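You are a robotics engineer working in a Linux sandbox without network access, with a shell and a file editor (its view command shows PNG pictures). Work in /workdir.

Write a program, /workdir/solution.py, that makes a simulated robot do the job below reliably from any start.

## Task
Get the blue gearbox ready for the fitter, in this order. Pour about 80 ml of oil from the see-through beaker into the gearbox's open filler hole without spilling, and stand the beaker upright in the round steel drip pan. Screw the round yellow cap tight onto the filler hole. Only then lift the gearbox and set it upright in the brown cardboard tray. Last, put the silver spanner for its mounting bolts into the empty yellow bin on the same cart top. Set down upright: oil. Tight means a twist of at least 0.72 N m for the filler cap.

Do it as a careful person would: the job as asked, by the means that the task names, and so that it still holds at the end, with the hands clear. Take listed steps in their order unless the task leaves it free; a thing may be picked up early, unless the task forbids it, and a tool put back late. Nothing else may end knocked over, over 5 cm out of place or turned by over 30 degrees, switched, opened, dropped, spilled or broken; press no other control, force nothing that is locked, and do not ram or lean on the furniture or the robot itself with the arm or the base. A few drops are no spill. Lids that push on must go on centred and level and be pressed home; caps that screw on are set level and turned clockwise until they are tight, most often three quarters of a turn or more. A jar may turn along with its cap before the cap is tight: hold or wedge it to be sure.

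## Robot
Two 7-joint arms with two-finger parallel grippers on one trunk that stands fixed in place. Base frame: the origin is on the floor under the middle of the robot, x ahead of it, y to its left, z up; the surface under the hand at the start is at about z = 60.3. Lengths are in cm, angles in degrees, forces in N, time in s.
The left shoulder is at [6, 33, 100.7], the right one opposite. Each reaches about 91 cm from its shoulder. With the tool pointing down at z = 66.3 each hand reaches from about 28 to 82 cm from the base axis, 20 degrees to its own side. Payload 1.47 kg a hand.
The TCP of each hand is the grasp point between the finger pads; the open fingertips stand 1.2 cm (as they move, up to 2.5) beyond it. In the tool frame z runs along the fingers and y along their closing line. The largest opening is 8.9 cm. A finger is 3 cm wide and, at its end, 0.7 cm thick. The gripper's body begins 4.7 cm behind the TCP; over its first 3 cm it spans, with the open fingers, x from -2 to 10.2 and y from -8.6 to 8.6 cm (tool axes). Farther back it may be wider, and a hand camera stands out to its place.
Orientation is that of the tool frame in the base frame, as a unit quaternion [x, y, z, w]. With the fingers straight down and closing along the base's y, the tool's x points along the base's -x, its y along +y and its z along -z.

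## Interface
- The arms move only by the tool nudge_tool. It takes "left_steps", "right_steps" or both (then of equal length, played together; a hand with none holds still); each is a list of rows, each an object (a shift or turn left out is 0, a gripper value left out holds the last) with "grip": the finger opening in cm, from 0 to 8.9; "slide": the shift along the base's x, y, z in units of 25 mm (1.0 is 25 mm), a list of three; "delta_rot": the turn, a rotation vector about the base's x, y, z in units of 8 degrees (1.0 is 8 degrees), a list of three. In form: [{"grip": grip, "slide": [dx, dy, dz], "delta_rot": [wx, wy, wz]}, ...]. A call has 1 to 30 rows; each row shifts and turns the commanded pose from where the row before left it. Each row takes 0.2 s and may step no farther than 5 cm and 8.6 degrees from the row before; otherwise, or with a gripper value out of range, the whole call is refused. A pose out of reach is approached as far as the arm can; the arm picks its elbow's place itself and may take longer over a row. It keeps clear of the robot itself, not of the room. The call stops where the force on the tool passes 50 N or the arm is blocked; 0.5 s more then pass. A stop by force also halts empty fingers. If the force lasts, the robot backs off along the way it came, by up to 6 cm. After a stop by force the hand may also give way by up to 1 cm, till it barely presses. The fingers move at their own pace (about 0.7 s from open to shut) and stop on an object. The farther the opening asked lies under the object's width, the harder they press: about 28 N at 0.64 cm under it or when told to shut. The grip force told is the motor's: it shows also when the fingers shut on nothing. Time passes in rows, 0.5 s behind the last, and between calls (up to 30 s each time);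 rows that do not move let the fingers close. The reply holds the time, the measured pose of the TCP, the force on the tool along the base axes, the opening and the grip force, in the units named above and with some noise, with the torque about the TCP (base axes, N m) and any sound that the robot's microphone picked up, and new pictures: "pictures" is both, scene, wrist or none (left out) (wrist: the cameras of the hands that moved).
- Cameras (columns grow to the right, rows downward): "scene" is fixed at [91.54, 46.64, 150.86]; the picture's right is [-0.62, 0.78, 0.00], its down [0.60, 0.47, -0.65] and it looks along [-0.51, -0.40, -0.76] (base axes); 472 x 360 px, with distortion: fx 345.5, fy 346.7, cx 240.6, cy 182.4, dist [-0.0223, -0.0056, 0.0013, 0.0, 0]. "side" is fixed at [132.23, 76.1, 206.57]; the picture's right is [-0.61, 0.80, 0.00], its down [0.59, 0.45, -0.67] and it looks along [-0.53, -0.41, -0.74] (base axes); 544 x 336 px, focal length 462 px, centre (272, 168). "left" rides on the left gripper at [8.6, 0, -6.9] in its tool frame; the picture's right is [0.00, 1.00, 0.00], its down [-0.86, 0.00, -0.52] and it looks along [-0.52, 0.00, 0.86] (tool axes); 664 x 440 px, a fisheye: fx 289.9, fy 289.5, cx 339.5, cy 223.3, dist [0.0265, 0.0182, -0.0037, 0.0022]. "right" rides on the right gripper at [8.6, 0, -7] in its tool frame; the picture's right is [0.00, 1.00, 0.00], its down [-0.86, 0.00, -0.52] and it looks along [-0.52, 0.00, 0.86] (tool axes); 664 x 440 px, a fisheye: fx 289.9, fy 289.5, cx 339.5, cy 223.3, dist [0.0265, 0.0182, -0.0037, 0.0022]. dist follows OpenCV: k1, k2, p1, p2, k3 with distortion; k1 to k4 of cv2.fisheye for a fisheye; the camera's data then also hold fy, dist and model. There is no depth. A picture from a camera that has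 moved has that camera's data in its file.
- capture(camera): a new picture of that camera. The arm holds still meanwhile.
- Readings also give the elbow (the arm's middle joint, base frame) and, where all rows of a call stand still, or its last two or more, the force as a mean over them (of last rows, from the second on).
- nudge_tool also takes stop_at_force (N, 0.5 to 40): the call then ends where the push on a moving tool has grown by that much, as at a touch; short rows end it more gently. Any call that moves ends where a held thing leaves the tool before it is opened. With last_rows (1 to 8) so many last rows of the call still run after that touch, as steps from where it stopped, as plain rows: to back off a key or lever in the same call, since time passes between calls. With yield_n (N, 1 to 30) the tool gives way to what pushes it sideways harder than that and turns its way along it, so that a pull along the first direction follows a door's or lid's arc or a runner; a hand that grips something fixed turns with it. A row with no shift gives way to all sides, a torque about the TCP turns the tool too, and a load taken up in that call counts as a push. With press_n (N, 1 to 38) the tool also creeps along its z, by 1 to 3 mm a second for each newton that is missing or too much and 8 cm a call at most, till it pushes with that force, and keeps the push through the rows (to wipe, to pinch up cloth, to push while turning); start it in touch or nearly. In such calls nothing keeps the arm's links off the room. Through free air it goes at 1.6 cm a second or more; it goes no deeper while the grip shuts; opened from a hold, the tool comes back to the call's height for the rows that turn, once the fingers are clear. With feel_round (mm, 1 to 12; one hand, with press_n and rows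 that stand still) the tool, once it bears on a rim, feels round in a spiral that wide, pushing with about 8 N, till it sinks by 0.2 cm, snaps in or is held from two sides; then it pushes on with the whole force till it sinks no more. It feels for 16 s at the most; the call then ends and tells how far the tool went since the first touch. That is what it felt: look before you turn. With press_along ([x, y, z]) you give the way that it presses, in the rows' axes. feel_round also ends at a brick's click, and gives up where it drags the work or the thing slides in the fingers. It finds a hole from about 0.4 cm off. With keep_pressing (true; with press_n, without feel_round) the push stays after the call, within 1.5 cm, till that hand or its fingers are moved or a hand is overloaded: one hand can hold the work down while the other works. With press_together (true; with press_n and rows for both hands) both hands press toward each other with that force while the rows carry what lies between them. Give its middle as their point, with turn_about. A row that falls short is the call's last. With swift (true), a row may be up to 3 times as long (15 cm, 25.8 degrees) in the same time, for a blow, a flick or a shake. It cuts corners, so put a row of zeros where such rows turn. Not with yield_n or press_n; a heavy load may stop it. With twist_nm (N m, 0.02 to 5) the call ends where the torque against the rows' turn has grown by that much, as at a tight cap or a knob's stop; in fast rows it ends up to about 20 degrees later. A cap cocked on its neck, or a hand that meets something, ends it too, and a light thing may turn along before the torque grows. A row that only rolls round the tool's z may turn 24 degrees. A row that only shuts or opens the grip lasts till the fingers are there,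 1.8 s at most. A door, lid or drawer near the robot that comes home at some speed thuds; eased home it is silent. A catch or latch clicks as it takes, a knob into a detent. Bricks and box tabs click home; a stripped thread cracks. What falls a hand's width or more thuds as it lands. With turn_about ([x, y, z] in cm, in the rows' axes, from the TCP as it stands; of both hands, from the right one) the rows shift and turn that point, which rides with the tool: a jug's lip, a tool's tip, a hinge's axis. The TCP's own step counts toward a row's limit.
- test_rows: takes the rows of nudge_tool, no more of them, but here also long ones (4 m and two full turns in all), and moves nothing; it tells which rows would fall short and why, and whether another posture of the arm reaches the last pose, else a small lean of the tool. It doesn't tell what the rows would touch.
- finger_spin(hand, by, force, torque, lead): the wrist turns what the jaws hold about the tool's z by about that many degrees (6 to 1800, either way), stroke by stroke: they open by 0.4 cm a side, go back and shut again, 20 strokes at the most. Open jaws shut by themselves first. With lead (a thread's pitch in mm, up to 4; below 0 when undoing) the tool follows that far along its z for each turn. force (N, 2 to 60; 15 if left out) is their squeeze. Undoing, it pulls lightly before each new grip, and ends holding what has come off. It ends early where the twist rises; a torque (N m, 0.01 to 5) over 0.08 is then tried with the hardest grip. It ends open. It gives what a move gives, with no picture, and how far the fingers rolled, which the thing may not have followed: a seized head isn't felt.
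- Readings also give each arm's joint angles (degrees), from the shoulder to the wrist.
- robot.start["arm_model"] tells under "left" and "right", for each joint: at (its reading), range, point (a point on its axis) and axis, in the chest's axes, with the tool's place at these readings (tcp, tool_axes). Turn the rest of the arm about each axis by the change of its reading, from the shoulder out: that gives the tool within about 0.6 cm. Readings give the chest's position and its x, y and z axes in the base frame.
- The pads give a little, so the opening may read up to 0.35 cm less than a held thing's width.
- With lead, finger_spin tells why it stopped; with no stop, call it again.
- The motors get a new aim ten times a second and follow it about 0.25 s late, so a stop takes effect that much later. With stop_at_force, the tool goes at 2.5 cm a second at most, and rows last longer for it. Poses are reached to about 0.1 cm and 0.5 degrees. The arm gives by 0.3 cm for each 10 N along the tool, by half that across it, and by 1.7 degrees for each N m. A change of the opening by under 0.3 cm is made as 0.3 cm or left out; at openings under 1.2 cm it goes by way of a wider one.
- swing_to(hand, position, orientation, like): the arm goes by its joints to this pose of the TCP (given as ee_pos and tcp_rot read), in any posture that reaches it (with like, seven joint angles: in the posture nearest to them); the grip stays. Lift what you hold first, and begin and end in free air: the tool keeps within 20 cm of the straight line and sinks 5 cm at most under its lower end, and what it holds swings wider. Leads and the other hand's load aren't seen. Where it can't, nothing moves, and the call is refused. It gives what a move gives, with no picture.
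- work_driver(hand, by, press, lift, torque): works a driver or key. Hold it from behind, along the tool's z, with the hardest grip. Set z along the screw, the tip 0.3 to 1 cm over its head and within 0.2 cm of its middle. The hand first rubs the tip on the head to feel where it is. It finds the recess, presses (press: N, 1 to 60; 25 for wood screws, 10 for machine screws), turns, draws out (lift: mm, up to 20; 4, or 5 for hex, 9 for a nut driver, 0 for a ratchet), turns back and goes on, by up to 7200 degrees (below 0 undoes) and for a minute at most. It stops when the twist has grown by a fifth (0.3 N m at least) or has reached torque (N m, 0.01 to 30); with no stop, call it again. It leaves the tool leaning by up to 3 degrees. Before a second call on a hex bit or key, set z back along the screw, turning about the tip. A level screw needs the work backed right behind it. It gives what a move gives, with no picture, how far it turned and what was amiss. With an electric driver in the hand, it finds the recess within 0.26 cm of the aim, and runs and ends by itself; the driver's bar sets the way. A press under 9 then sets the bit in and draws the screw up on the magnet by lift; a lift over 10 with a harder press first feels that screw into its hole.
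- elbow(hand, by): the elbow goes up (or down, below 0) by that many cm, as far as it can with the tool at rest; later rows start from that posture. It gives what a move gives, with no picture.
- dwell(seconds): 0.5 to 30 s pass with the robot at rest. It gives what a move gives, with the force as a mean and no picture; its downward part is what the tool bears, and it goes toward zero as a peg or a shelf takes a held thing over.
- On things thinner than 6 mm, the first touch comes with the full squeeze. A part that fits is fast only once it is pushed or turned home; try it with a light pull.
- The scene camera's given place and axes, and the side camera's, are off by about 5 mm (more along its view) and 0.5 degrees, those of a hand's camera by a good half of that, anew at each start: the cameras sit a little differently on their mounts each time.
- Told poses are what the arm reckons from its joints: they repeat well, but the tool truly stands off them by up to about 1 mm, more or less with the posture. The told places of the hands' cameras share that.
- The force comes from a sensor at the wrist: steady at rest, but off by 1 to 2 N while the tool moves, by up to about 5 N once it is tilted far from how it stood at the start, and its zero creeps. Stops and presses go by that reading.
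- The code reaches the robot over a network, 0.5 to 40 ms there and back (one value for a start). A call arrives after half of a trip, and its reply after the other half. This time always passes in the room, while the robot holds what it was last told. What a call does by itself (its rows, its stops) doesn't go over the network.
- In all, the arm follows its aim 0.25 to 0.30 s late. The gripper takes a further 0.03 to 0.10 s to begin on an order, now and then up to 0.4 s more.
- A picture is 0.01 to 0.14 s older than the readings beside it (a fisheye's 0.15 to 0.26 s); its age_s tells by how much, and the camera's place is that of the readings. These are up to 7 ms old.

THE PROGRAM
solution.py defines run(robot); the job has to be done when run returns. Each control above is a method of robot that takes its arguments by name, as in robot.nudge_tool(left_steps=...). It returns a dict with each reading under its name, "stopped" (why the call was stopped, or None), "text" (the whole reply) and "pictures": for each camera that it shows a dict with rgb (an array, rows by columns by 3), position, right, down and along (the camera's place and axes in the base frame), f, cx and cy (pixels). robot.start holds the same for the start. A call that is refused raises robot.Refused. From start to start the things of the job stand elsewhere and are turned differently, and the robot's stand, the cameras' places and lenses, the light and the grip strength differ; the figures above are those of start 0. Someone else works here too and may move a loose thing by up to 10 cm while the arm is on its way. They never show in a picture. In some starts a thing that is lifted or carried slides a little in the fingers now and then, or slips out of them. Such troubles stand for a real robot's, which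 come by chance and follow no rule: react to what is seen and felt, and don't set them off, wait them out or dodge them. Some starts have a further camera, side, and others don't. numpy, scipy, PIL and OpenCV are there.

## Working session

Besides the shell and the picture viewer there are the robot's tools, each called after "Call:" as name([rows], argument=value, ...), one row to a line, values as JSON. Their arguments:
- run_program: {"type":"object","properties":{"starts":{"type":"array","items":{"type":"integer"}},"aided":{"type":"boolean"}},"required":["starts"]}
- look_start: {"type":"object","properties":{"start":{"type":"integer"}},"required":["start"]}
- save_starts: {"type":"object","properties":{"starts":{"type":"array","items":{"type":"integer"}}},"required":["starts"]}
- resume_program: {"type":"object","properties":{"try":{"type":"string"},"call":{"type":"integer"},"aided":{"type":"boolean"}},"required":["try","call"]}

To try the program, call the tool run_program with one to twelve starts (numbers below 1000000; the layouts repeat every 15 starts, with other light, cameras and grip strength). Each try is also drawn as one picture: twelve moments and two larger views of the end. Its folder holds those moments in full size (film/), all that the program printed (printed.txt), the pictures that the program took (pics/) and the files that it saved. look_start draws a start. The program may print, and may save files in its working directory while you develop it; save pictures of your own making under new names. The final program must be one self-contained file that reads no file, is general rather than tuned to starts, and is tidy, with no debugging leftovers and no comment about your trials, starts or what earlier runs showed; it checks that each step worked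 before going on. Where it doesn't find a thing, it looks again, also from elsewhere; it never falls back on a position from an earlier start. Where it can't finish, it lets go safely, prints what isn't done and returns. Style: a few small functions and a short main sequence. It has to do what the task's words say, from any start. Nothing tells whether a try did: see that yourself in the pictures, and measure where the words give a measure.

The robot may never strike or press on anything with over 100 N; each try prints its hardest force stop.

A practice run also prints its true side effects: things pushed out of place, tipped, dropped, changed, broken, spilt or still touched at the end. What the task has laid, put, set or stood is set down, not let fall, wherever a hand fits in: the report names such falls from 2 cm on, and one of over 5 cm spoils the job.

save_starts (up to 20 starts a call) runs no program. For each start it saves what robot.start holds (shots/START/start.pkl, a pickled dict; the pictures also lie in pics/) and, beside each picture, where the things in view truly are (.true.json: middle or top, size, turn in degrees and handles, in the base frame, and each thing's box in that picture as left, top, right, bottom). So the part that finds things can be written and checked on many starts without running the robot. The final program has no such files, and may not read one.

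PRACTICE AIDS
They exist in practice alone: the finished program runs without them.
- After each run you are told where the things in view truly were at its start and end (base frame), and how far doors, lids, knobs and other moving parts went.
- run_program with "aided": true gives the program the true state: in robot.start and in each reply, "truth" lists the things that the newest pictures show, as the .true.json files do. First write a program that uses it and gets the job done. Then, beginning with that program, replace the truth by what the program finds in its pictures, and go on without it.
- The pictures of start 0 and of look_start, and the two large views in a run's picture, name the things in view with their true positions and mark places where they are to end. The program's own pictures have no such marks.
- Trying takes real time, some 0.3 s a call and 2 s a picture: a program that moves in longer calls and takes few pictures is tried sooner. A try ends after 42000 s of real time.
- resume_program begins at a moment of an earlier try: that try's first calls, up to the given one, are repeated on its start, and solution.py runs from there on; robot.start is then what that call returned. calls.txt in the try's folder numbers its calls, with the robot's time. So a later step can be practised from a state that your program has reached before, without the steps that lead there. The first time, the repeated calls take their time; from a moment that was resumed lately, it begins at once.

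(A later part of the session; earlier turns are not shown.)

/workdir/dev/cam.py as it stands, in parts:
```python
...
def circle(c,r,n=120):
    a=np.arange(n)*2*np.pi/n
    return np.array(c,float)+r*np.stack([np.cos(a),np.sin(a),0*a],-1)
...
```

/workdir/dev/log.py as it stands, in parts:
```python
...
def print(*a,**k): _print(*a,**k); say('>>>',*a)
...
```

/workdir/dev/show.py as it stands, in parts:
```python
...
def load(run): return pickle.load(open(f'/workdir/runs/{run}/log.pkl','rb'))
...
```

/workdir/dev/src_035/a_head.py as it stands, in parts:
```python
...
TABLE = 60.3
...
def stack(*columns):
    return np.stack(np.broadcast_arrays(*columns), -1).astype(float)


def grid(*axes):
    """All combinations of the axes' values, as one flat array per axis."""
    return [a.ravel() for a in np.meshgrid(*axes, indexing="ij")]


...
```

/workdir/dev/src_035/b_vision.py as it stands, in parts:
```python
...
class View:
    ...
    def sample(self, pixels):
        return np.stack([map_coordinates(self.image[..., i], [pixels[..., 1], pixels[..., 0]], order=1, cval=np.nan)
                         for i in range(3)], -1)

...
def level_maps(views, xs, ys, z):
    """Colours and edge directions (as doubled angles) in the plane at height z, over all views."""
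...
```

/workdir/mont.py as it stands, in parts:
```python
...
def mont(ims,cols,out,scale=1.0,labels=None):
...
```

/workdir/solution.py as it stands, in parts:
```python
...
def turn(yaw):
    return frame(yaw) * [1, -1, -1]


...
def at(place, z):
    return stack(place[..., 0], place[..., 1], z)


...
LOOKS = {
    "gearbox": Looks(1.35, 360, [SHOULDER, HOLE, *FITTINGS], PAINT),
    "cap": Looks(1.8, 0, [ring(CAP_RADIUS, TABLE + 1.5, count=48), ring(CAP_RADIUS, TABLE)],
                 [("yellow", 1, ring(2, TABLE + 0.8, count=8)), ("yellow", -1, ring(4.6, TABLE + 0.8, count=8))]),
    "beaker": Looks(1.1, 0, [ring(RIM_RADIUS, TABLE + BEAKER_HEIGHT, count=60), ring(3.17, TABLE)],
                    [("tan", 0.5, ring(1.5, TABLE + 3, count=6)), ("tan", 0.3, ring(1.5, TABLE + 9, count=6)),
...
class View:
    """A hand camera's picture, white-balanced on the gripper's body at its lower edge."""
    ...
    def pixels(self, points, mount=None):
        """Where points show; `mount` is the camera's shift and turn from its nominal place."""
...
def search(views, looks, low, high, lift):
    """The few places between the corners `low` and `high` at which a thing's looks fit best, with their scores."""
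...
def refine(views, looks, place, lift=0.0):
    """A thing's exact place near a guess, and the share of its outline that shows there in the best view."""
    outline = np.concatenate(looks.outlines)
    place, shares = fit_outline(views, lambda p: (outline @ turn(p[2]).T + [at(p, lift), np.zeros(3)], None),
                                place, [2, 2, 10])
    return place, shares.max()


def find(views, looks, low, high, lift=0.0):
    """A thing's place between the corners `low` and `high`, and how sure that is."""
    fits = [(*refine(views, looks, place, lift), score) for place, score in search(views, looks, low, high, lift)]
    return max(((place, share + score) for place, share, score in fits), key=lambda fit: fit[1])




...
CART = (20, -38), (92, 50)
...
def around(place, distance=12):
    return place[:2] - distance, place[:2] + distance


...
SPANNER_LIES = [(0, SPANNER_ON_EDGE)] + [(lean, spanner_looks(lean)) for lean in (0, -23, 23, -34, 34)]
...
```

Call:
run_program(starts=[60,61,62,63,64,65,66,67,68,69,70,71])

```text
start 60: the program ran to its end; ended at 717 s after 420 calls; force stops 0; side effects: none; picture: runs/035_start60/film.png
truly, at the start (base frame, cm): oil beaker middle [49.2, -0.6, 66.3], turned 167.0 degrees; worm gearbox middle [30.9, -9.0, 66.2], turned -124.0 degrees; wash beaker top [25.1, 26.7, 60.7], turned 8.0 degrees; kit tray top [66.8, 1.7, 60.7], turned 85.0 degrees; spanner middle [42.0, 22.0, 60.7], turned 90.0 degrees; parts bin middle [65.4, 30.6, 66.8], turned -90.0 degrees
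truly, at the end (base frame, cm): oil beaker middle [25.0, 26.7, 66.7], turned 143.0 degrees; worm gearbox middle [66.3, 1.2, 66.6], turned -95.0 degrees; wash beaker top [25.1, 26.7, 60.7], turned 8.0 degrees; kit tray top [66.8, 1.7, 60.7], turned 85.0 degrees; spanner middle [65.1, 30.6, 61.1], turned 150.0 degrees; parts bin middle [65.4, 30.6, 66.8], turned -90.0 degrees
truly, parts that move: tool cart first drawer slides from 0 (shut) to 460 (open) mm: 0 at the start, 0 to 0 on the way, 0 at the end; tool cart second drawer slides from 0 (shut) to 460 (open) mm: 0 at the start, 0 to 0 on the way, 0 at the end
The job is done.

start 61: the program ran to its end; ended at 623 s after 356 calls; force stops 0; side effects: none; picture: runs/035_start61/film.png
truly, at the start (base frame, cm): oil beaker middle [42.4, 8.6, 66.3], turned -176.0 degrees; worm gearbox middle [43.1, -7.4, 66.2], turned 175.0 degrees; wash beaker top [30.4, 19.0, 60.7], turned -90.0 degrees; kit tray top [72.9, -2.5, 60.7], turned 76.0 degrees; spanner middle [42.5, 29.0, 60.7], turned 97.0 degrees; parts bin middle [72.4, 31.7, 66.8], turned -163.0 degrees; filler cap middle [51.4, -23.0, 61.1], turned -90.0 degrees
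truly, at the end (base frame, cm): oil beaker middle [30.2, 19.1, 66.7], turned 165.0 degrees; worm gearbox middle [72.7, -2.6, 66.6], turned -104.0 degrees; wash beaker top [30.4, 19.0, 60.7], turned -90.0 degrees; kit tray top [72.9, -2.5, 60.7], turned 76.0 degrees; spanner middle [72.5, 31.3, 61.1], turned 107.0 degrees; parts bin middle [72.4, 31.7, 66.8], turned -163.0 degrees
truly, parts that move: tool cart first drawer slides from 0 (shut) to 460 (open) mm: 0 at the start, 0 to 0 on the way, 0 at the end; tool cart second drawer slides from 0 (shut) to 460 (open) mm: 0 at the start, 0 to 0 on the way, 0 at the end
The job is done.

start 62: the program ran to its end; ended at 756 s after 428 calls; force stops 0; side effects: none; picture: runs/035_start62/film.png
truly, at the start (base frame, cm): oil beaker middle [55.0, -3.4, 66.3], turned 110.0 degrees; worm gearbox middle [39.2, -13.6, 66.2], turned -82.0 degrees; wash beaker top [31.0, 27.6, 60.7], turned 129.0 degrees; kit tray top [76.0, -10.1, 60.7], turned 84.0 degrees; spanner middle [49.9, 19.3, 60.7], turned 60.0 degrees; parts bin middle [78.7, 22.4, 66.8], turned 1.0 degrees; cleaning pan middle [31.0, 27.6, 63.3], turned 129.0 degrees
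truly, at the end (base frame, cm): oil beaker middle [29.0, 27.9, 66.7], turned 75.0 degrees; worm gearbox middle [75.9, -10.0, 66.6], turned -98.0 degrees; wash beaker top [30.9, 27.6, 60.7], turned 128.0 degrees; kit tray top [76.0, -10.1, 60.7], turned 84.0 degrees; spanner middle [83.0, 22.0, 61.1], turned 90.0 degrees; parts bin middle [78.8, 22.4, 66.8], turned 1.0 degrees; cleaning pan middle [30.9, 27.6, 63.3], turned 128.0 degrees
truly, parts that move: tool cart first drawer slides from 0 (shut) to 460 (open) mm: 0 at the start, 0 to 0 on the way, 0 at the end; tool cart second drawer slides from 0 (shut) to 460 (open) mm: 0 at the start, 0 to 0 on the way, 0 at the end
Could not put the spanner into the bin: a move was stopped: stopped in row 7 (left hand): the held thing left the tool; the commanded pose is now the measured one
The job is done.

start 63: the program ran to its end; ended at 732 s after 413 calls; force stops 0; side effects: none; picture: runs/035_start63/film.png
truly, at the start (base frame, cm): oil beaker middle [72.3, 22.2, 66.3], turned -15.0 degrees; worm gearbox middle [38.3, 5.4, 66.2], turned -1.0 degrees; wash beaker top [37.6, 26.9, 60.7], turned -88.0 degrees; kit tray top [64.6, 2.6, 60.7], turned 180.0 degrees; spanner middle [47.1, 36.5, 60.7], turned 1.0 degrees; parts bin middle [75.4, 37.9, 66.8], turned -90.0 degrees; kit tray middle [64.6, 2.6, 62.8], turned 180.0 degrees; filler cap middle [60.0, -13.1, 61.1], turned -90.0 degrees
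truly, at the end (base frame, cm): oil beaker middle [37.4, 26.8, 66.7], turned 178.0 degrees; worm gearbox middle [63.8, 2.4, 66.6], turned -2.0 degrees; wash beaker top [37.6, 26.9, 60.7], turned -88.0 degrees; kit tray top [64.6, 2.6, 60.7], turned 180.0 degrees; spanner middle [74.8, 39.4, 61.1], turned -15.0 degrees; parts bin middle [75.4, 37.9, 66.8], turned -90.0 degrees; cleaning pan middle [37.6, 26.9, 63.3], turned -88.0 degrees
truly, parts that move: tool cart first drawer slides from 0 (shut) to 460 (open) mm: 0 at the start, 0 to 0 on the way, 0 at the end; tool cart second drawer slides from 0 (shut) to 460 (open) mm: 0 at the start, 0 to 0 on the way, 0 at the end
Could not screw the cap on: the cap does not sit right in the hand
The job is done.

start 64: the program ran to its end; ended at 815 s after 453 calls; force stops 0; side effects: none; picture: runs/035_start64/film.png
truly, at the start (base frame, cm): oil beaker middle [51.1, 5.7, 66.3], turned -124.0 degrees; worm gearbox middle [30.3, -4.4, 66.2], turned -18.0 degrees; wash beaker top [27.8, 34.6, 60.7], turned -106.0 degrees; kit tray top [73.1, -8.0, 60.7], turned -90.0 degrees; spanner middle [46.7, 25.8, 60.7], turned 94.0 degrees; parts bin middle [71.5, 28.0, 66.8], turned -90.0 degrees; cleaning pan middle [27.8, 34.6, 63.3], turned -106.0 degrees; filler cap middle [56.1, -23.0, 61.1], turned -90.0 degrees
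truly, at the end (base frame, cm): oil beaker middle [27.9, 34.9, 66.7], turned -151.0 degrees; worm gearbox middle [73.2, -8.2, 66.6], turned -89.0 degrees; wash beaker top [27.8, 34.6, 60.7], turned -106.0 degrees; kit tray top [73.1, -8.0, 60.7], turned -90.0 degrees; spanner middle [68.0, 27.9, 61.1], turned 126.0 degrees; parts bin middle [71.5, 28.1, 66.8], turned -90.0 degrees; cleaning pan middle [27.8, 34.6, 63.3], turned -106.0 degrees
truly, parts that move: tool cart first drawer slides from 0 (shut) to 460 (open) mm: 0 at the start, 0 to 0 on the way, 0 at the end; tool cart second drawer slides from 0 (shut) to 460 (open) mm: 0 at the start, 0 to 0 on the way, 0 at the end
Could not set the gearbox in the tray: the carry was stopped: stopped in row 11 (left hand): the held thing left the tool; the commanded pose is now the measured one
Could not put the spanner into the bin: a move was stopped: stopped in row 10 (left hand): the held thing left the tool; the commanded pose is now the measured one
The job is done.

start 65: the program ran to its end; ended at 746 s after 423 calls; force stops 0; side effects: none; picture: runs/035_start65/film.png
truly, at the start (base frame, cm): oil beaker middle [55.0, 16.7, 66.3], turned -90.0 degrees; worm gearbox middle [47.8, -1.1, 66.2], turned 80.0 degrees; wash beaker top [31.5, 31.6, 60.7], turned -71.0 degrees; kit tray top [76.1, 2.1, 60.7], turned 66.0 degrees; spanner middle [45.0, 24.8, 60.7], turned -102.0 degrees; parts bin middle [70.4, 32.7, 66.8], turned -90.0 degrees; filler cap middle [55.0, -18.3, 61.1], turned -90.0 degrees; cleaning pan middle [31.5, 31.6, 63.3], turned -71.0 degrees
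truly, at the end (base frame, cm): oil beaker middle [31.4, 31.6, 66.7], turned 103.0 degrees; worm gearbox middle [76.1, 1.7, 66.6], turned 65.0 degrees; wash beaker top [31.5, 31.6, 60.7], turned -71.0 degrees; kit tray top [76.1, 2.1, 60.7], turned 66.0 degrees; spanner middle [70.8, 32.7, 61.1], turned -150.0 degrees; parts bin middle [70.4, 32.7, 66.8], turned -90.0 degrees; cleaning pan middle [31.5, 31.6, 63.3], turned -71.0 degrees
truly, parts that move: tool cart first drawer slides from 0 (shut) to 460 (open) mm: 0 at the start, 0 to 0 on the way, 0 at the end; tool cart second drawer slides from 0 (shut) to 460 (open) mm: 0 at the start, 0 to 0 on the way, 0 at the end
The job is done.

start 66: the program ran to its end; ended at 713 s after 420 calls; force stops 0; side effects: none; picture: runs/035_start66/film.png
truly, at the start (base frame, cm): oil beaker middle [61.6, 8.0, 66.3], turned 84.0 degrees; worm gearbox middle [45.8, -8.9, 66.2], turned 165.0 degrees; wash beaker top [35.4, 14.0, 60.7], turned 90.0 degrees; kit tray top [81.1, 1.2, 60.7], turned 179.0 degrees; spanner middle [52.5, 13.6, 60.7], turned 95.0 degrees; parts bin middle [80.0, 30.3, 66.8], turned -174.0 degrees; cleaning pan middle [35.4, 14.0, 63.3], turned 90.0 degrees
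truly, at the end (base frame, cm): oil beaker middle [35.3, 14.0, 66.7], turned -95.0 degrees; worm gearbox middle [80.5, 1.2, 66.6], turned 180.0 degrees; wash beaker top [35.4, 14.0, 60.7], turned 90.0 degrees; kit tray top [81.1, 1.2, 60.7], turned 179.0 degrees; spanner middle [84.1, 30.1, 61.1], turned 95.0 degrees; parts bin middle [80.0, 30.3, 66.8], turned -174.0 degrees
truly, parts that move: tool cart first drawer slides from 0 (shut) to 460 (open) mm: 0 at the start, 0 to 0 on the way, 0 at the end; tool cart second drawer slides from 0 (shut) to 460 (open) mm: 0 at the start, 0 to 0 on the way, 0 at the end
The job is done.

start 67: the program ran to its end; ended at 934 s after 525 calls; force stops 0; side effects: none; picture: runs/035_start67/film.png
truly, at the start (base frame, cm): oil beaker middle [80.2, 19.1, 66.3], turned 3.0 degrees; worm gearbox middle [33.7, -7.0, 66.2], turned -170.0 degrees; wash beaker top [31.5, 40.3, 60.7], turned -137.0 degrees; kit tray top [77.2, -11.6, 60.7], turned 103.0 degrees; spanner middle [39.4, 14.3, 60.7], turned 17.0 degrees; parts bin middle [68.4, 34.8, 66.8], turned -92.0 degrees; filler cap middle [58.7, -18.0, 61.1], turned -90.0 degrees
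truly, at the end (base frame, cm): oil beaker middle [31.5, 40.4, 66.7], turned -54.0 degrees; worm gearbox middle [76.9, -11.2, 66.6], turned 103.0 degrees; wash beaker top [31.5, 40.3, 60.7], turned -137.0 degrees; kit tray top [77.2, -11.6, 60.7], turned 103.0 degrees; spanner middle [72.4, 37.4, 61.1], turned 31.0 degrees; parts bin middle [68.6, 34.8, 66.8], turned -93.0 degrees; cleaning pan middle [31.5, 40.3, 63.3], turned -137.0 degrees
truly, parts that move: tool cart first drawer slides from 0 (shut) to 460 (open) mm: 0 at the start, 0 to 0 on the way, 0 at the end; tool cart second drawer slides from 0 (shut) to 460 (open) mm: 0 at the start, 0 to 0 on the way, 0 at the end
Could not pour the oil and stand the beaker in the pan: the hand does not come free
Could not put the spanner into the bin: there is no room to reach the spanner
Could not put the spanner into the bin: there is no room to reach the spanner
Could not put the spanner into the bin: there is no room to reach the spanner
The job is done.

start 68: the program ran to its end; ended at 636 s after 360 calls; force stops 0; side effects: none; picture: runs/035_start68/film.png
truly, at the start (base frame, cm): oil beaker middle [65.4, 11.7, 66.3], turned 43.0 degrees; worm gearbox middle [43.4, -19.2, 66.2], turned -47.0 degrees; wash beaker top [33.8, 29.7, 60.7], turned -83.0 degrees; kit tray top [78.5, -8.0, 60.7], turned -90.0 degrees; spanner middle [45.9, 19.2, 60.7], turned 175.0 degrees; parts bin middle [76.9, 28.0, 66.8], turned -90.0 degrees; cleaning pan middle [33.8, 29.7, 63.3], turned -83.0 degrees
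truly, at the end (base frame, cm): oil beaker middle [33.6, 29.6, 66.7], turned -121.0 degrees; worm gearbox middle [78.3, -7.9, 66.6], turned -89.0 degrees; wash beaker top [33.8, 29.7, 60.7], turned -83.0 degrees; kit tray top [78.5, -8.0, 60.7], turned -90.0 degrees; spanner middle [75.8, 25.7, 61.1], turned -165.0 degrees; parts bin middle [76.9, 28.0, 66.8], turned -90.0 degrees; cleaning pan middle [33.8, 29.7, 63.3], turned -83.0 degrees
truly, parts that move: tool cart first drawer slides from 0 (shut) to 460 (open) mm: 0 at the start, 0 to 0 on the way, 0 at the end; tool cart second drawer slides from 0 (shut) to 460 (open) mm: 0 at the start, 0 to 0 on the way, 0 at the end
The job is done.

start 69: the program ran to its end; ended at 635 s after 358 calls; force stops 0; side effects: none; picture: runs/035_start69/film.png
truly, at the start (base frame, cm): oil beaker middle [47.5, 14.3, 66.3], turned -7.0 degrees; worm gearbox middle [44.4, -6.7, 66.2], turned -177.0 degrees; wash beaker top [30.9, 19.0, 60.7], turned -90.0 degrees; kit tray top [67.3, -14.9, 60.7], turned -87.0 degrees; spanner middle [46.1, 30.0, 60.7], turned 76.0 degrees; parts bin middle [73.1, 24.1, 66.8], turned -44.0 degrees; filler cap middle [51.9, -23.0, 61.1], turned -90.0 degrees; cleaning pan middle [30.9, 19.0, 63.3], turned -90.0 degrees
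truly, at the end (base frame, cm): oil beaker middle [30.7, 19.0, 66.7], turned 177.0 degrees; worm gearbox middle [67.2, -14.9, 66.6], turned 94.0 degrees; wash beaker top [30.9, 19.0, 60.7], turned -90.0 degrees; kit tray top [67.3, -14.9, 60.7], turned -87.0 degrees; spanner middle [73.1, 23.9, 61.1], turned 75.0 degrees; parts bin middle [73.1, 24.1, 66.8], turned -44.0 degrees
truly, parts that move: tool cart first drawer slides from 0 (shut) to 460 (open) mm: 0 at the start, 0 to 0 on the way, 0 at the end; tool cart second drawer slides from 0 (shut) to 460 (open) mm: 0 at the start, 0 to 0 on the way, 0 at the end
The job is done.

start 70: the program ran to its end; ended at 703 s after 412 calls; force stops 0; side effects: none; picture: runs/035_start70/film.png
truly, at the start (base frame, cm): oil beaker middle [43.3, 17.2, 66.3], turned -90.0 degrees; worm gearbox middle [36.5, -7.5, 66.2], turned 56.0 degrees; wash beaker top [30.2, 26.3, 60.7], turned -1.0 degrees; kit tray top [74.1, -22.3, 60.7], turned -176.0 degrees; spanner middle [54.8, 25.8, 60.7], turned -114.0 degrees; parts bin middle [75.4, 17.3, 66.8], turned 168.0 degrees; cleaning pan middle [30.2, 26.3, 63.3], turned -1.0 degrees
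truly, at the end (base frame, cm): oil beaker middle [30.4, 26.0, 66.7], turned -103.0 degrees; worm gearbox middle [73.4, -22.3, 66.6], turned 5.0 degrees; wash beaker top [30.2, 26.3, 60.7], turned -1.0 degrees; kit tray top [74.1, -22.4, 60.7], turned -176.0 degrees; spanner middle [79.3, 16.0, 61.1], turned -103.0 degrees; parts bin middle [75.4, 17.3, 66.8], turned 168.0 degrees
truly, parts that move: tool cart first drawer slides from 0 (shut) to 460 (open) mm: 0 at the start, 0 to 0 on the way, 0 at the end; tool cart second drawer slides from 0 (shut) to 460 (open) mm: 0 at the start, 0 to 0 on the way, 0 at the end
The job is done.

start 71: the program ran to its end; ended at 639 s after 359 calls; force stops 0; side effects: none; picture: runs/035_start71/film.png
truly, at the start (base frame, cm): oil beaker middle [56.9, 35.4, 66.3], turned -167.0 degrees; worm gearbox middle [37.8, -13.0, 66.2], turned 2.0 degrees; wash beaker top [30.9, 21.2, 60.7], turned 56.0 degrees; kit tray top [72.5, -9.4, 60.7], turned -99.0 degrees; spanner middle [45.7, 21.0, 60.7], turned -104.0 degrees; parts bin middle [75.8, 28.6, 66.8], turned -8.0 degrees; cleaning pan middle [30.9, 21.2, 63.3], turned 56.0 degrees
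truly, at the end (base frame, cm): oil beaker middle [31.1, 20.9, 66.7], turned 132.0 degrees; worm gearbox middle [72.4, -9.6, 66.6], turned -99.0 degrees; wash beaker top [30.9, 21.2, 60.7], turned 56.0 degrees; kit tray top [72.5, -9.4, 60.7], turned -99.0 degrees; spanner middle [77.7, 28.1, 61.1], turned -97.0 degrees; parts bin middle [75.8, 28.6, 66.8], turned -8.0 degrees
truly, parts that move: tool cart first drawer slides from 0 (shut) to 460 (open) mm: 0 at the start, 0 to 0 on the way, 0 at the end; tool cart second drawer slides from 0 (shut) to 460 (open) mm: 0 at the start, 0 to 0 on the way, 0 at the end
The job is done.
```

```bash
cd /workdir && ls runs/035_start67 runs/035_start67/pics | head -80 && sed -n 1,12p runs/035_start67/calls.txt | cut -c1-300
```

```text
runs/035_start67:
calls.txt
film
film.png
pics
printed.txt
solution.py

runs/035_start67/pics:
000_left.json
000_left.png
000_right.json
000_right.png
000_scene.json
000_scene.png
000_side.json
000_side.png
008_left.json
008_left.png
010_right.json
010_right.png
013_left.json
013_left.png
016_right.json
016_right.png
023_left.json
023_left.png
026_left.json
026_left.png
030_left.json
030_left.png
034_left.json
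034_left.png
037_left.json
037_left.png
043_right.json
043_right.png
046_right.json
046_right.png
050_right.json
050_right.png
054_right.json
054_right.png
057_right.json
057_right.png
064_left.json
064_left.png
066_right.json
066_right.png
070_left.json
070_left.png
072_right.json
072_right.png
077_left.json
077_left.png
081_left.json
081_left.png
084_left.json
084_left.png
088_left.json
088_left.png
101_left.json
101_left.png
103_right.json
103_right.png
106_left.json
106_left.png
108_right.json
108_right.png
113_left.json
113_left.png
117_left.json
117_left.png
120_left.json
120_left.png
123_left.json
123_left.png
134_left.json
134_left.png
139_left.json
1 3.1 s swing_to
2 6.2 s swing_to
3 8.4 s swing_to
4 10.8 s swing_to
5 11.9 s dwell
6 11.9 s capture
7 13.0 s dwell
8 13.0 s capture
9 15.5 s nudge_tool
10 16.6 s dwell
11 16.6 s capture
12 17.7 s dwell
```

View /workdir/runs/035_start67/film.png

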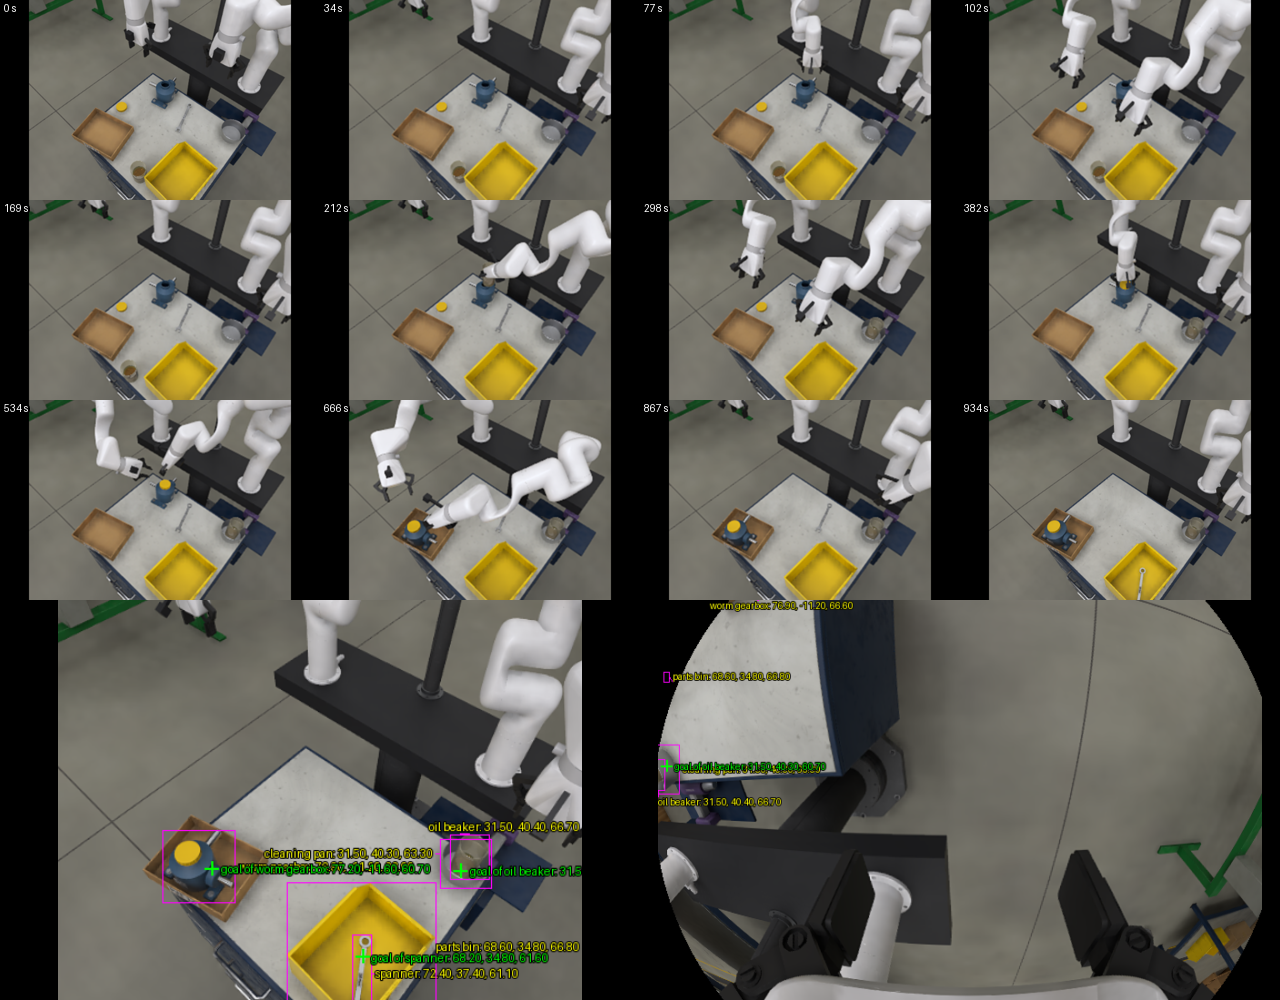

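```bash
cd /workdir && ls runs/035_start67/pics | grep png | tr '\n' ' '; echo; sed -n 72,100p runs/035_start67/calls.txt | tr '\n' ';'; echo; cat dev/show.py | head -40; cat mont.py | head -30; cat runs/035_start67/pics/088_left.json
```

```text
000_left.png 000_right.png 000_scene.png 000_side.png 008_left.png 010_right.png 013_left.png 016_right.png 023_left.png 026_left.png 030_left.png 034_left.png 037_left.png 043_right.png 046_right.png 050_right.png 054_right.png 057_right.png 064_left.png 066_right.png 070_left.png 072_right.png 077_left.png 081_left.png 084_left.png 088_left.png 101_left.png 103_right.png 106_left.png 108_right.png 113_left.png 117_left.png 120_left.png 123_left.png 134_left.png 139_left.png 143_left.png 152_left.png 157_left.png 162_left.png 171_left.png 176_left.png 178_right.png 181_left.png 184_right.png 188_right.png 192_right.png 195_right.png 198_right.png 207_right.png 210_right.png 213_right.png 216_right.png 219_right.png 237_right.png 244_left.png 246_right.png 249_left.png 251_right.png 259_right.png 261_left.png 264_right.png 266_left.png 270_right.png 272_left.png 275_right.png 277_left.png 305_left.png 307_right.png 310_left.png 312_right.png 321_left.png 323_right.png 327_left.png 329_right.png 332_left.png 334_right.png 337_left.png 339_right.png 369_left.png 371_right.png 382_right.png 384_left.png 387_right.png 389_left.png 392_right.png 394_left.png 397_right.png 399_left.png 410_right.png 412_left.png 432_left.png 434_right.png 442_left.png 444_right.png 447_left.png 449_right.png 453_left.png 456_left.png 465_left.png 467_right.png 470_left.png 472_right.png 477_left.png 480_left.png 488_left.png 490_right.png 493_left.png 495_right.png 500_left.png 503_left.png 511_left.png 513_right.png 516_left.png 518_right.png 523_left.png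 526_left.png 529_left.png 532_left.png 535_left.png 538_left.png 543_left.png 546_left.png 549_left.png 552_left.png 561_left.png 571_left.png 574_left.png 
72 135.1 s nudge_tool;73 136.5 s nudge_tool;74 137.9 s nudge_tool;75 141.4 s nudge_tool;76 142.6 s nudge_tool;77 145.7 s swing_to;78 147.0 s nudge_tool;79 148.6 s swing_to;80 150.9 s swing_to;81 151.9 s dwell;82 152.0 s capture;83 153.0 s dwell;84 153.0 s capture;85 155.8 s nudge_tool;86 156.8 s dwell;87 156.8 s capture;88 157.9 s dwell;89 157.9 s capture;90 169.2 s nudge_tool;91 173.8 s nudge_tool;92 174.8 s dwell;93 174.8 s capture;94 178.6 s nudge_tool;95 179.6 s dwell;96 179.7 s capture;97 182.4 s nudge_tool;98 183.4 s dwell;99 183.5 s capture;100 186.2 s nudge_tool;
import sys,pickle; sys.path.insert(0,'/workdir')
from solution import *
def load(run): return pickle.load(open(f'/workdir/runs/{run}/log.pkl','rb'))
def view(L,i): return View(L[i]['pic'],L[i]['mount'])
def draw(L,i,outlines,scale=1.5):
    v=view(L,i); im=cv2.resize(np.ascontiguousarray(L[i]['pic']['rgb'][...,::-1]),None,fx=scale,fy=scale,interpolation=cv2.INTER_CUBIC)
    for k,o in enumerate(outlines):
        for p in v.pixels(o[:,0]): cv2.circle(im,tuple(int(x) for x in (p+.5)*scale),1,[(0,0,255),(255,0,0),(0,160,0)][k%3],-1)
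    return im
def put(looks,p,lift=0): return np.concatenate(looks.outlines)@turn(p[2]).T+[at(p,lift),np.zeros(3)]
import cv2,numpy as np,sys
def mont(ims,cols,out,scale=1.0,labels=None):
    ims=[cv2.imread(i) if isinstance(i,str) else i for i in ims]
    ims=[cv2.resize(i,None,fx=scale,fy=scale,interpolation=cv2.INTER_CUBIC if scale>1 else cv2.INTER_AREA) for i in ims]
    h=max(i.shape[0] for i in ims); w=max(i.shape[1] for i in ims)
    rows=(len(ims)+cols-1)//cols
    M=np.zeros((rows*h,cols*w,3),np.uint8)
    for k,i in enumerate(ims):
        if i.ndim==2: i=cv2.cvtColor(i,cv2.COLOR_GRAY2BGR)
        y,x=(k//cols)*h,(k%cols)*w
        M[y:y+i.shape[0],x:x+i.shape[1]]=i
        if labels: cv2.putText(M,str(labels[k]),(x+4,y+16),0,0.55,(0,255,0),2)
    cv2.imwrite(out,M)
if __name__=='__main__':
    mont(sys.argv[4:],int(sys.argv[2]),sys.argv[1],float(sys.argv[3]),[a.split('/')[-1][:-4] for a in sys.argv[4:]])
{"position": [80.67, 19.64, 80.56], "right": [0.7702, -0.6378, 0.0013], "down": [-0.6188, -0.7478, -0.2405], "along": [0.1544, 0.1844, -0.9707], "f": 289.9, "cx": 339.5, "cy": 223.3, "fy": 289.5, "dist": [0.0265, 0.0182, -0.0037, 0.0022], "model": "fisheye", "age_s": 0.217}
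```

```bash
cd /workdir && P=runs/035_start67/pics; python3 mont.py v/m1.png 3 0.7 $P/077_left.png $P/081_left.png $P/084_left.png $P/088_left.png $P/113_left.png $P/117_left.png $P/453_left.png $P/456_left.png $P/477_left.png $P/480_left.png $P/523_left.png $P/526_left.png; sed -n 55,76p runs/035_start67/calls.txt | tr '\n' ';'; for n in 077 081 084 088 113 117 120 123; do python3 -c "
import json;d=json.load(open('$P/${n}_left.json'));print($n,d['position'],d['along'])"; done; ls runs/035_start67/film
```

```text
55 102.2 s dwell;56 102.2 s capture;57 103.3 s dwell;58 103.3 s capture;59 116.3 s nudge_tool;60 120.7 s nudge_tool;61 121.8 s dwell;62 121.8 s capture;63 125.5 s nudge_tool;64 126.5 s dwell;65 126.6 s capture;66 129.4 s nudge_tool;67 130.4 s dwell;68 130.4 s capture;69 133.2 s nudge_tool;70 134.2 s dwell;71 134.2 s capture;72 135.1 s nudge_tool;73 136.5 s nudge_tool;74 137.9 s nudge_tool;75 141.4 s nudge_tool;76 142.6 s nudge_tool;113 [83.56, 15.79, 97.41] [0.2111, 0.0924, -0.9731]
117 [83.44, 15.93, 90.59] [0.2272, 0.0793, -0.9706]
120 [83.33, 15.84, 85.6] [0.233, 0.0829, -0.9689]
123 [83.42, 15.88, 80.6] [0.2251, 0.0783, -0.9712]
00_0s.png
01_34s.png
02_77s.png
03_102s.png
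04_169s.png
05_212s.png
06_298s.png
07_382s.png
08_534s.png
09_666s.png
10_867s.png
11_934s.png  File "<string>", line 2
    import json;d=json.load(open('runs/035_start67/pics/077_left.json'));print(077,d['position'],d['along'])
                                                                               ^
SyntaxError: leading zeros in decimal integer literals are not permitted; use an 0o prefix for octal integers
  File "<string>", line 2
    import json;d=json.load(open('runs/035_start67/pics/081_left.json'));print(081,d['position'],d['along'])
                                                                               ^
SyntaxError: leading zeros in decimal integer literals are not permitted; use an 0o prefix for octal integers
  File "<string>", line 2
    import json;d=json.load(open('runs/035_start67/pics/084_left.json'));print(084,d['position'],d['along'])
                                                                               ^
SyntaxError: leading zeros in decimal integer literals are not permitted; use an 0o prefix for octal integers
  File "<string>", line 2
    import json;d=json.load(open('runs/035_start67/pics/088_left.json'));print(088,d['position'],d['along'])
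                                                                               ^
SyntaxError: leading zeros in decimal integer literals are not permitted; use an 0o prefix for octal integers
```

View /workdir/v/m1.png

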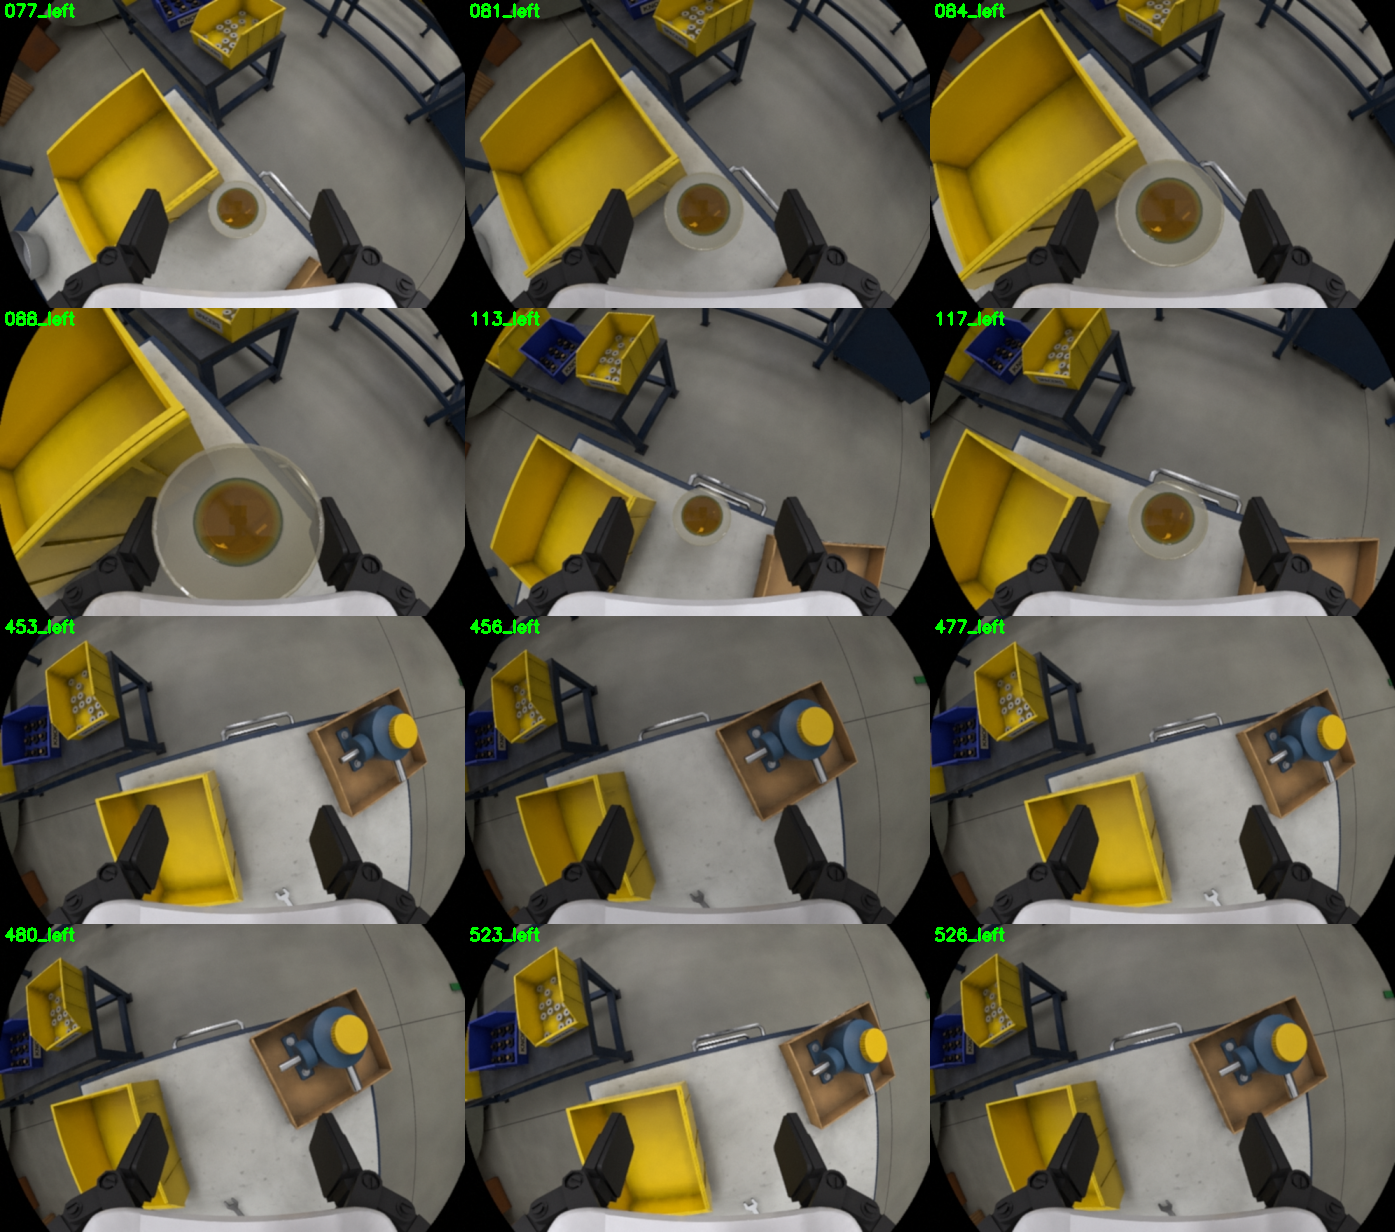

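```bash
cd /workdir && cat > dev/pv.py <<'E'
import sys,json,glob,os; sys.path.insert(0,'/workdir')
from solution import *
from PIL import Image
def pview(run,n):
    f=glob.glob(f'/workdir/runs/{run}/pics/{n:03d}_*.json'); f=[x for x in f if 'left' in x or 'right' in x][0]
    d=json.load(open(f)); d={k:(np.array(v) if isinstance(v,list) and k!='dist' else v) for k,v in d.items()}
    d['rgb']=np.array(Image.open(f[:-5]+'.png').convert('RGB'))
    return View(d,np.zeros(6))
def numbers(run):
    return sorted(int(os.path.basename(f)[:-5].split('_')[0]) for f in glob.glob(f'/workdir/runs/{run}/pics/*_[lr]*.json') if not os.path.basename(f).startswith('000'))
def drawv(v,outlines,scale=1.0):
    im=cv2.resize(np.ascontiguousarray(v.camera['rgb'][...,::-1]),None,fx=scale,fy=scale,interpolation=cv2.INTER_CUBIC)
    for k,o in enumerate(outlines):
        for p in v.pixels(o[:,0]): cv2.circle(im,tuple(int(x) for x in (p+.5)*scale),1,[(0,0,255),(255,0,0),(0,160,0)][k%3],-1)
    return im
def put(looks,p,lift=0): return np.concatenate(looks.outlines)@turn(p[2]).T+[at(p,lift),np.zeros(3)]
E
cat > dev/t67.py <<'E'
from pv import *
np.set_printoptions(precision=1,suppress=True)
r='035_start67'
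for ns in ([8,10,13,16],[64,66,70,72],[442,444,447,449]):
    vs=[pview(r,n) for n in ns]
    print(ns,[(p,round(float(s),2),round(float(refine(vs,LOOKS['spanner'],p)[1]),2)) for p,s in search(vs,LOOKS['spanner'],*CART,0)])
    print('  bin',find(vs,LOOKS['bin'],*CART))
for ns,spot in (([453,456],(90,12)),([523,526],(90,12)),([529,532],(68,35)),([535,538],(40,28))):
    vs=[pview(r,n) for n in ns]
    print(ns,[(lean,)+find(vs,l,*around(np.array(spot,float),16),.2) for lean,l in SPANNER_LIES])
for ns in ([77,81],[113,117],[176,178,181,184]):
    vs=[pview(r,n) for n in ns]; print(ns,find(vs,LOOKS['bin'],*CART))
E
cd dev && OMP_NUM_THREADS=1 python3 t67.py
```

```text
[8, 10, 13, 16] [(array([ 86.8,  10.8, 268. ]), 1.18, 0.56), (array([ 53.2, -22.4,   0. ]), 0.97, 0.54), (array([ 61.6,  24. , 356. ]), 0.93, 0.6), (array([ 74.4,  23.6, 180. ]), 0.92, 0.48)]
  bin (array([ 68.1,  34.7, 358.1]), np.float32(2.0203679))
[64, 66, 70, 72] [(array([ 86.8,  10.8, 268. ]), 1.19, 0.5), (array([ 54.4, -22.4, 184. ]), 0.96, 0.66), (array([ 75.2,  23.6, 180. ]), 0.94, 0.48), (array([ 61.6,  24. , 356. ]), 0.92, 0.45)]
  bin (array([ 68.1,  34.7, 358. ]), np.float32(2.068236))
[442, 444, 447, 449] [(array([ 86.8,  10.8, 268. ]), 1.22, 0.64), (array([ 75.2,  23.6, 180. ]), 0.96, 0.45), (array([ 61.2,  24. , 356. ]), 0.93, 0.56), (array([39.2, 14. , 16. ]), 0.88, 0.83)]
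  bin (array([ 68.2,  34.7, 358.1]), np.float32(2.04834))
[453, 456] [(0, array([87. ,  9.5, 83.7]), np.float32(1.7497561)), (0, array([ 87.4,  12.6, 270. ]), np.float32(1.9849672)), (-23, array([ 87. ,  12.7, 273.1]), np.float32(1.7889795)), (23, array([ 86.7,  11.7, 265.2]), np.float32(1.7878547)), (-34, array([86.8, 10.9, 86.8]), np.float32(1.6969658)), (34, array([ 87.2,  13.1, 263.5]), np.float32(1.7274423))]
[523, 526] [(0, array([86.6,  9.6, 87. ]), np.float32(1.9163918)), (0, array([87. , 11.7, 94.2]), np.float32(1.6143143)), (-23, array([ 86.9,  14.1, 273.7]), np.float32(1.8489426)), (23, array([ 86.8,  14.4, 266.4]), np.float32(1.8612614)), (-34, array([86.5, 11. , 83.1]), np.float32(1.7805749)), (34, array([ 86.6,  12.3, 264.7]), np.float32(1.6666949))]
[529, 532] [(0, array([54.4, 35.4, 87.4]), np.float32(1.4829171)), (0, array([52.4, 30.7, 87.6]), np.float32(1.3716254)), (-23, array([53.4, 31.4, 93.1]), np.float32(1.3183928)), (23, array([ 53.6,  36.9, 272.2]), np.float32(1.3018975)), (-34, array([ 54. ,  36.8, 258.7]), np.float32(1.2154108)), (34, array([ 54.2,  39.8, 275.5]), np.float32(1.3175273))]
[535, 538] [(0, array([26.5, 19.4, 92.3]), np.float32(1.4445161)), (0, array([39.2, 14. , 16.8]), np.float32(2.146436)), (-23, array([39.2, 16.1,  4.7]), np.float32(1.8649566)), (23, array([38.3, 15.8, 28.2]), np.float32(1.8148773)), (-34, array([ 41.5,  17.6, 215.5]), np.float32(1.4932535)), (34, array([37.2, 16.3, 34.7]), np.float32(1.597059))]
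[77, 81] (array([ 68.4,  34.8, 357.7]), np.float32(2.0014439))
[113, 117] (array([ 68.4,  34.6, 357.7]), np.float32(1.4214418))
[176, 178, 181, 184] (array([ 68.1,  34.7, 358.2]), np.float32(2.0779276))
```

```bash
cd /workdir && cp solution.py dev/solution_035.py && cat > dev/probe.py <<'E'
def run(robot):
    print(robot.start["text"])
    for c in ("left","scene","side"):
        try: robot.capture(camera=c)
        except Exception as e: print(e)
E
cat dev/log.py; cat build.py
```

```text
import pickle, time, sys, traceback
np.set_printoptions(precision=2,suppress=True,linewidth=200)
_F=open('log.txt','w')
def say(*a): _F.write(' '.join(map(str,a))+'\n'); _F.flush()
_print=print
def print(*a,**k): _print(*a,**k); say('>>>',*a)
LOG=[]; TRUTH={}; RAW={}; CALLS=[0]
TN={'worm gearbox':'gearbox','filler cap':'cap','oil beaker':'beaker','cleaning pan':'pan','kit tray':'tray','parts bin':'bin','spanner':'spanner'}
def _truth(r):
    for t in r.get('truth') or []:
        if 'top' in t: t=dict(t,centre=t['top'],name={'wash beaker':'cleaning pan'}.get(t['name'],t['name']))
        if 'centre' in t and t['name'] in TN:
            n=TN[t['name']]; c=np.array(t['centre'][:2]); RAW[n]=t
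            if n=='gearbox': c=c-turn(t['yaw'])[:2,:2]@[2.1,2.7]
            p=np.r_[c,t['yaw']+90*(n=='bin')]
            if n in TRUTH and np.hypot(*(p-TRUTH[n])[:2])>.5 and n not in HELD: say('   TRUTH',n,TRUTH[n],'->',p,'z',t['centre'][2])
            TRUTH[n]=p
HELD={'beaker','cap'}
def _who(k=2):
    return '/'.join(f.name for f in traceback.extract_stack()[:-k] if f.name not in ('<module>','run','attempt','<genexpr>','<dictcomp>','<lambda>','<listcomp>','_w','_run','main','go','follow','play') and 'solution' in f.filename)
def _look(self):
    self.cell.call("dwell", seconds=0.5)
    r=self.cell.robot.capture(camera=self.name); CALLS[0]+=1; _truth(r)
    v=View(r["pictures"][self.name], self.mount); v.idx=len(LOG)
    LOG.append(dict(pic=r["pictures"][self.name],hand=self.name,pose=self.pose,mount=self.mount,truth=dict(TRUTH),raw=dict(RAW),who=_who(),call=CALLS[0],places=dict(self.cell.places),width=self.read('gripper_width')))
    return v
Arm.look=_look
def _err(name,p):
    t=TRUTH.get(name)
    if t is None: return p
    e=p-t; per=LOOKS[name].period; e[2]=(e[2]+per/2)%per-per/2 if per else 0
    return f'err {e}'
_find,_refine=find,refine; _depth=[0]
def _nm(l): return 'gearbox' if l is CAPPED_GEARBOX else next((n for n,x in LOOKS.items() if x is l),'spanner')
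def find(views,looks,low,high,lift=0.0):
    name=_nm(looks); t=time.process_time()
    fits=sorted([(*_refine(views,looks,p,lift),sc) for p,sc in search(views,looks,low,high,lift)],key=lambda f:-f[1]-f[2]); p,s=fits[0][0],fits[0][1]+fits[0][2]
    say(f'  FIND {name} {_who(1)} v{views[-1].idx} z{LOG[views[-1].idx]["pose"][2]:.0f} {_err(name,p)} sure {s:.2f} next {fits[1][1]+fits[1][2]:.2f} ({time.process_time()-t:.1f}s)'); return p,s
def refine(views,looks,*a):
    p,s=_refine(views,looks,*a); name=_nm(looks)
    say(f'  REFINE {name} {_who(1)} v{views[-1].idx} z{LOG[views[-1].idx]["pose"][2]:.0f} {_err(name,p)} share {s:.2f}')
    return p,s
_call=Cell.call
def call(self,tool,**k):
    t0=time.time(); _call(self,tool,**k); CALLS[0]+=1
    if tool=='dwell' and k['seconds']<1 and 'haul' not in _who(): return
    r=self.reply; s=f"#{CALLS[0]} t{r['clock']:.0f} r{time.time()-t0:.0f} {_who()} {tool if tool!='nudge_tool' else ''}"
    for a in self.arms:
        if f'{a.name}_steps' in k or k.get('hand')==a.name or tool=='dwell':
            s+=f" | {a.name[0].upper()}{len(k.get(a.name+'_steps',''))} {np.round(a.pose,1).tolist()} F{r[a.name+'_force']} T{r[a.name+'_torque']} w{r[a.name+'_gripper_width']} g{r[a.name+'_grasp_force']} q{np.round(a.read('joint angles')).astype(int).tolist()}"
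    say(s.replace(', ',' '))
    tail=r['text'].split('chest axes')[-1].split('\n')[1:]
    if tail or r['stopped']: say('   NOTE',r['stopped'],'|',' '.join(tail)[:500])
Cell.call=call
def _spy(name):
    f=globals()[name]
    def _w(*a,**k):
        o=f(*a,**k); say('  ',name.upper(),{x.name:p for x,p in o.items()} if isinstance(o,dict) else o); return o
    globals()[name]=_w
for _n in ('plan_pour','plan_carry','plan_grips','plan_tightening','find_held_cap','plan_spanner','find_spanner'): _spy(_n)
_measure=HeldBeaker.measure
def measure(self):
    v=_measure(self); say('   MEASURE %.1f'%v,'rim',self.rim@frame(0,45).T,'pitch %.1f'%(self.tilt-45),'true',RAW.get('beaker',{}).get('tilt')); return v
HeldBeaker.measure=measure
_cheapest=cheapest
def cheapest(c,w): say(f'   cost {c.min():.1f} {w}'); return _cheapest(c,w)
_run=run
def run(robot):
    t0=time.time()
    try: (globals().get('trial') or _run)(robot)
    except Exception: print(traceback.format_exc()[-700:])
    pickle.dump(LOG,open('log.pkl','wb')); print('real',round(time.time()-t0),'calls',CALLS[0],'pics',len(LOG))

_fo=fit_outline
def fit_outline(*a,**k):
    o=_fo(*a,**k); w=_who(1)
    if 'refine' not in w and 'find' not in w.split('/'): say('  FIT',w,o)
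    return o
import sys,glob
s=''.join(open(f).read() for f in sorted(glob.glob('/workdir/src/*.py')))
for f in sys.argv[1:]:
    s+='\n\n'+(open('/workdir/dev/'+f).read() if f.endswith('.py') else f+'\n')
open('/workdir/solution.py','w').write(s)
```

```bash
cd /workdir && cat > dev/t_top.py <<'E'
from pv import *
np.set_printoptions(precision=2,suppress=True)
ims=[]
for s in range(60,72):
    r=f'035_start{s}'; ns=numbers(r)[:4]
    vs=[pview(r,n) for n in ns]
    xs,ys=np.arange(10,110,.2),np.arange(-48,62,.2)
    m=level_maps(vs,xs,ys,TABLE)
    plane=stack(xs[:,None],ys,TABLE)
    top=[np.nanmedian(v.sample(v.pixels(stack(*grid(np.arange(50,66),np.arange(-10,16)),TABLE)))[:,0]) for v in vs]
    fl=[np.nanmedian(v.sample(v.pixels(stack(*grid(np.arange(100,106),np.arange(-20,6)),TABLE)))[:,0]) for v in vs]
    print(s,np.array(top),np.array(fl))
    im=np.dstack([m['blue'],m['grey']*.6,m['glint']])[::-1,::-1]
    ims.append((np.clip(im,0,1)*255).astype(np.uint8))
sys.path.insert(0,'/workdir'); from mont import mont
mont(ims,4,'/workdir/v/m1.png',1.25,list(range(60,72)))
E
cd dev && OMP_NUM_THREADS=1 python3 t_top.py
```

```text
60 [-0.26 -0.   -0.53 -0.46] [  nan   nan -0.53 -0.28]
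61 [ 0.04  0.23 -0.37 -0.24] [  nan   nan -0.54 -0.35]
62 [ 0.53  0.04  0.25 -0.26] [  nan   nan -0.03 -0.43]
63 [ 0.01 -0.04 -0.33 -0.26] [  nan   nan -0.26 -0.09]
64 [ 0.12  0.06 -0.16 -0.21] [  nan   nan -0.48 -0.52]
65 [-0.09  0.04 -0.36 -0.37] [  nan   nan -0.5  -0.39]
66 [-0.07  0.37  1.01 -0.17] [  nan   nan  0.62 -0.29]
67 [ 0.14  0.36 -0.16  0.  ] [  nan   nan -0.55 -0.33]
68 [0.46 0.45 0.09 0.09] [  nan   nan -0.24 -0.2 ]
69 [-0.15 -0.35 -0.47 -0.67] [  nan   nan -0.58 -0.6 ]
70 [ 0.41  0.04  0.07 -0.15] [  nan   nan -0.35 -0.51]
71 [ 0.08  0.54 -0.19  0.66] [  nan   nan -0.52  0.42]/workdir/dev/t_top.py:11: RuntimeWarning: All-NaN slice encountered
  fl=[np.nanmedian(v.sample(v.pixels(stack(*grid(np.arange(100,106),np.arange(-20,6)),TABLE)))[:,0]) for v in vs]
```

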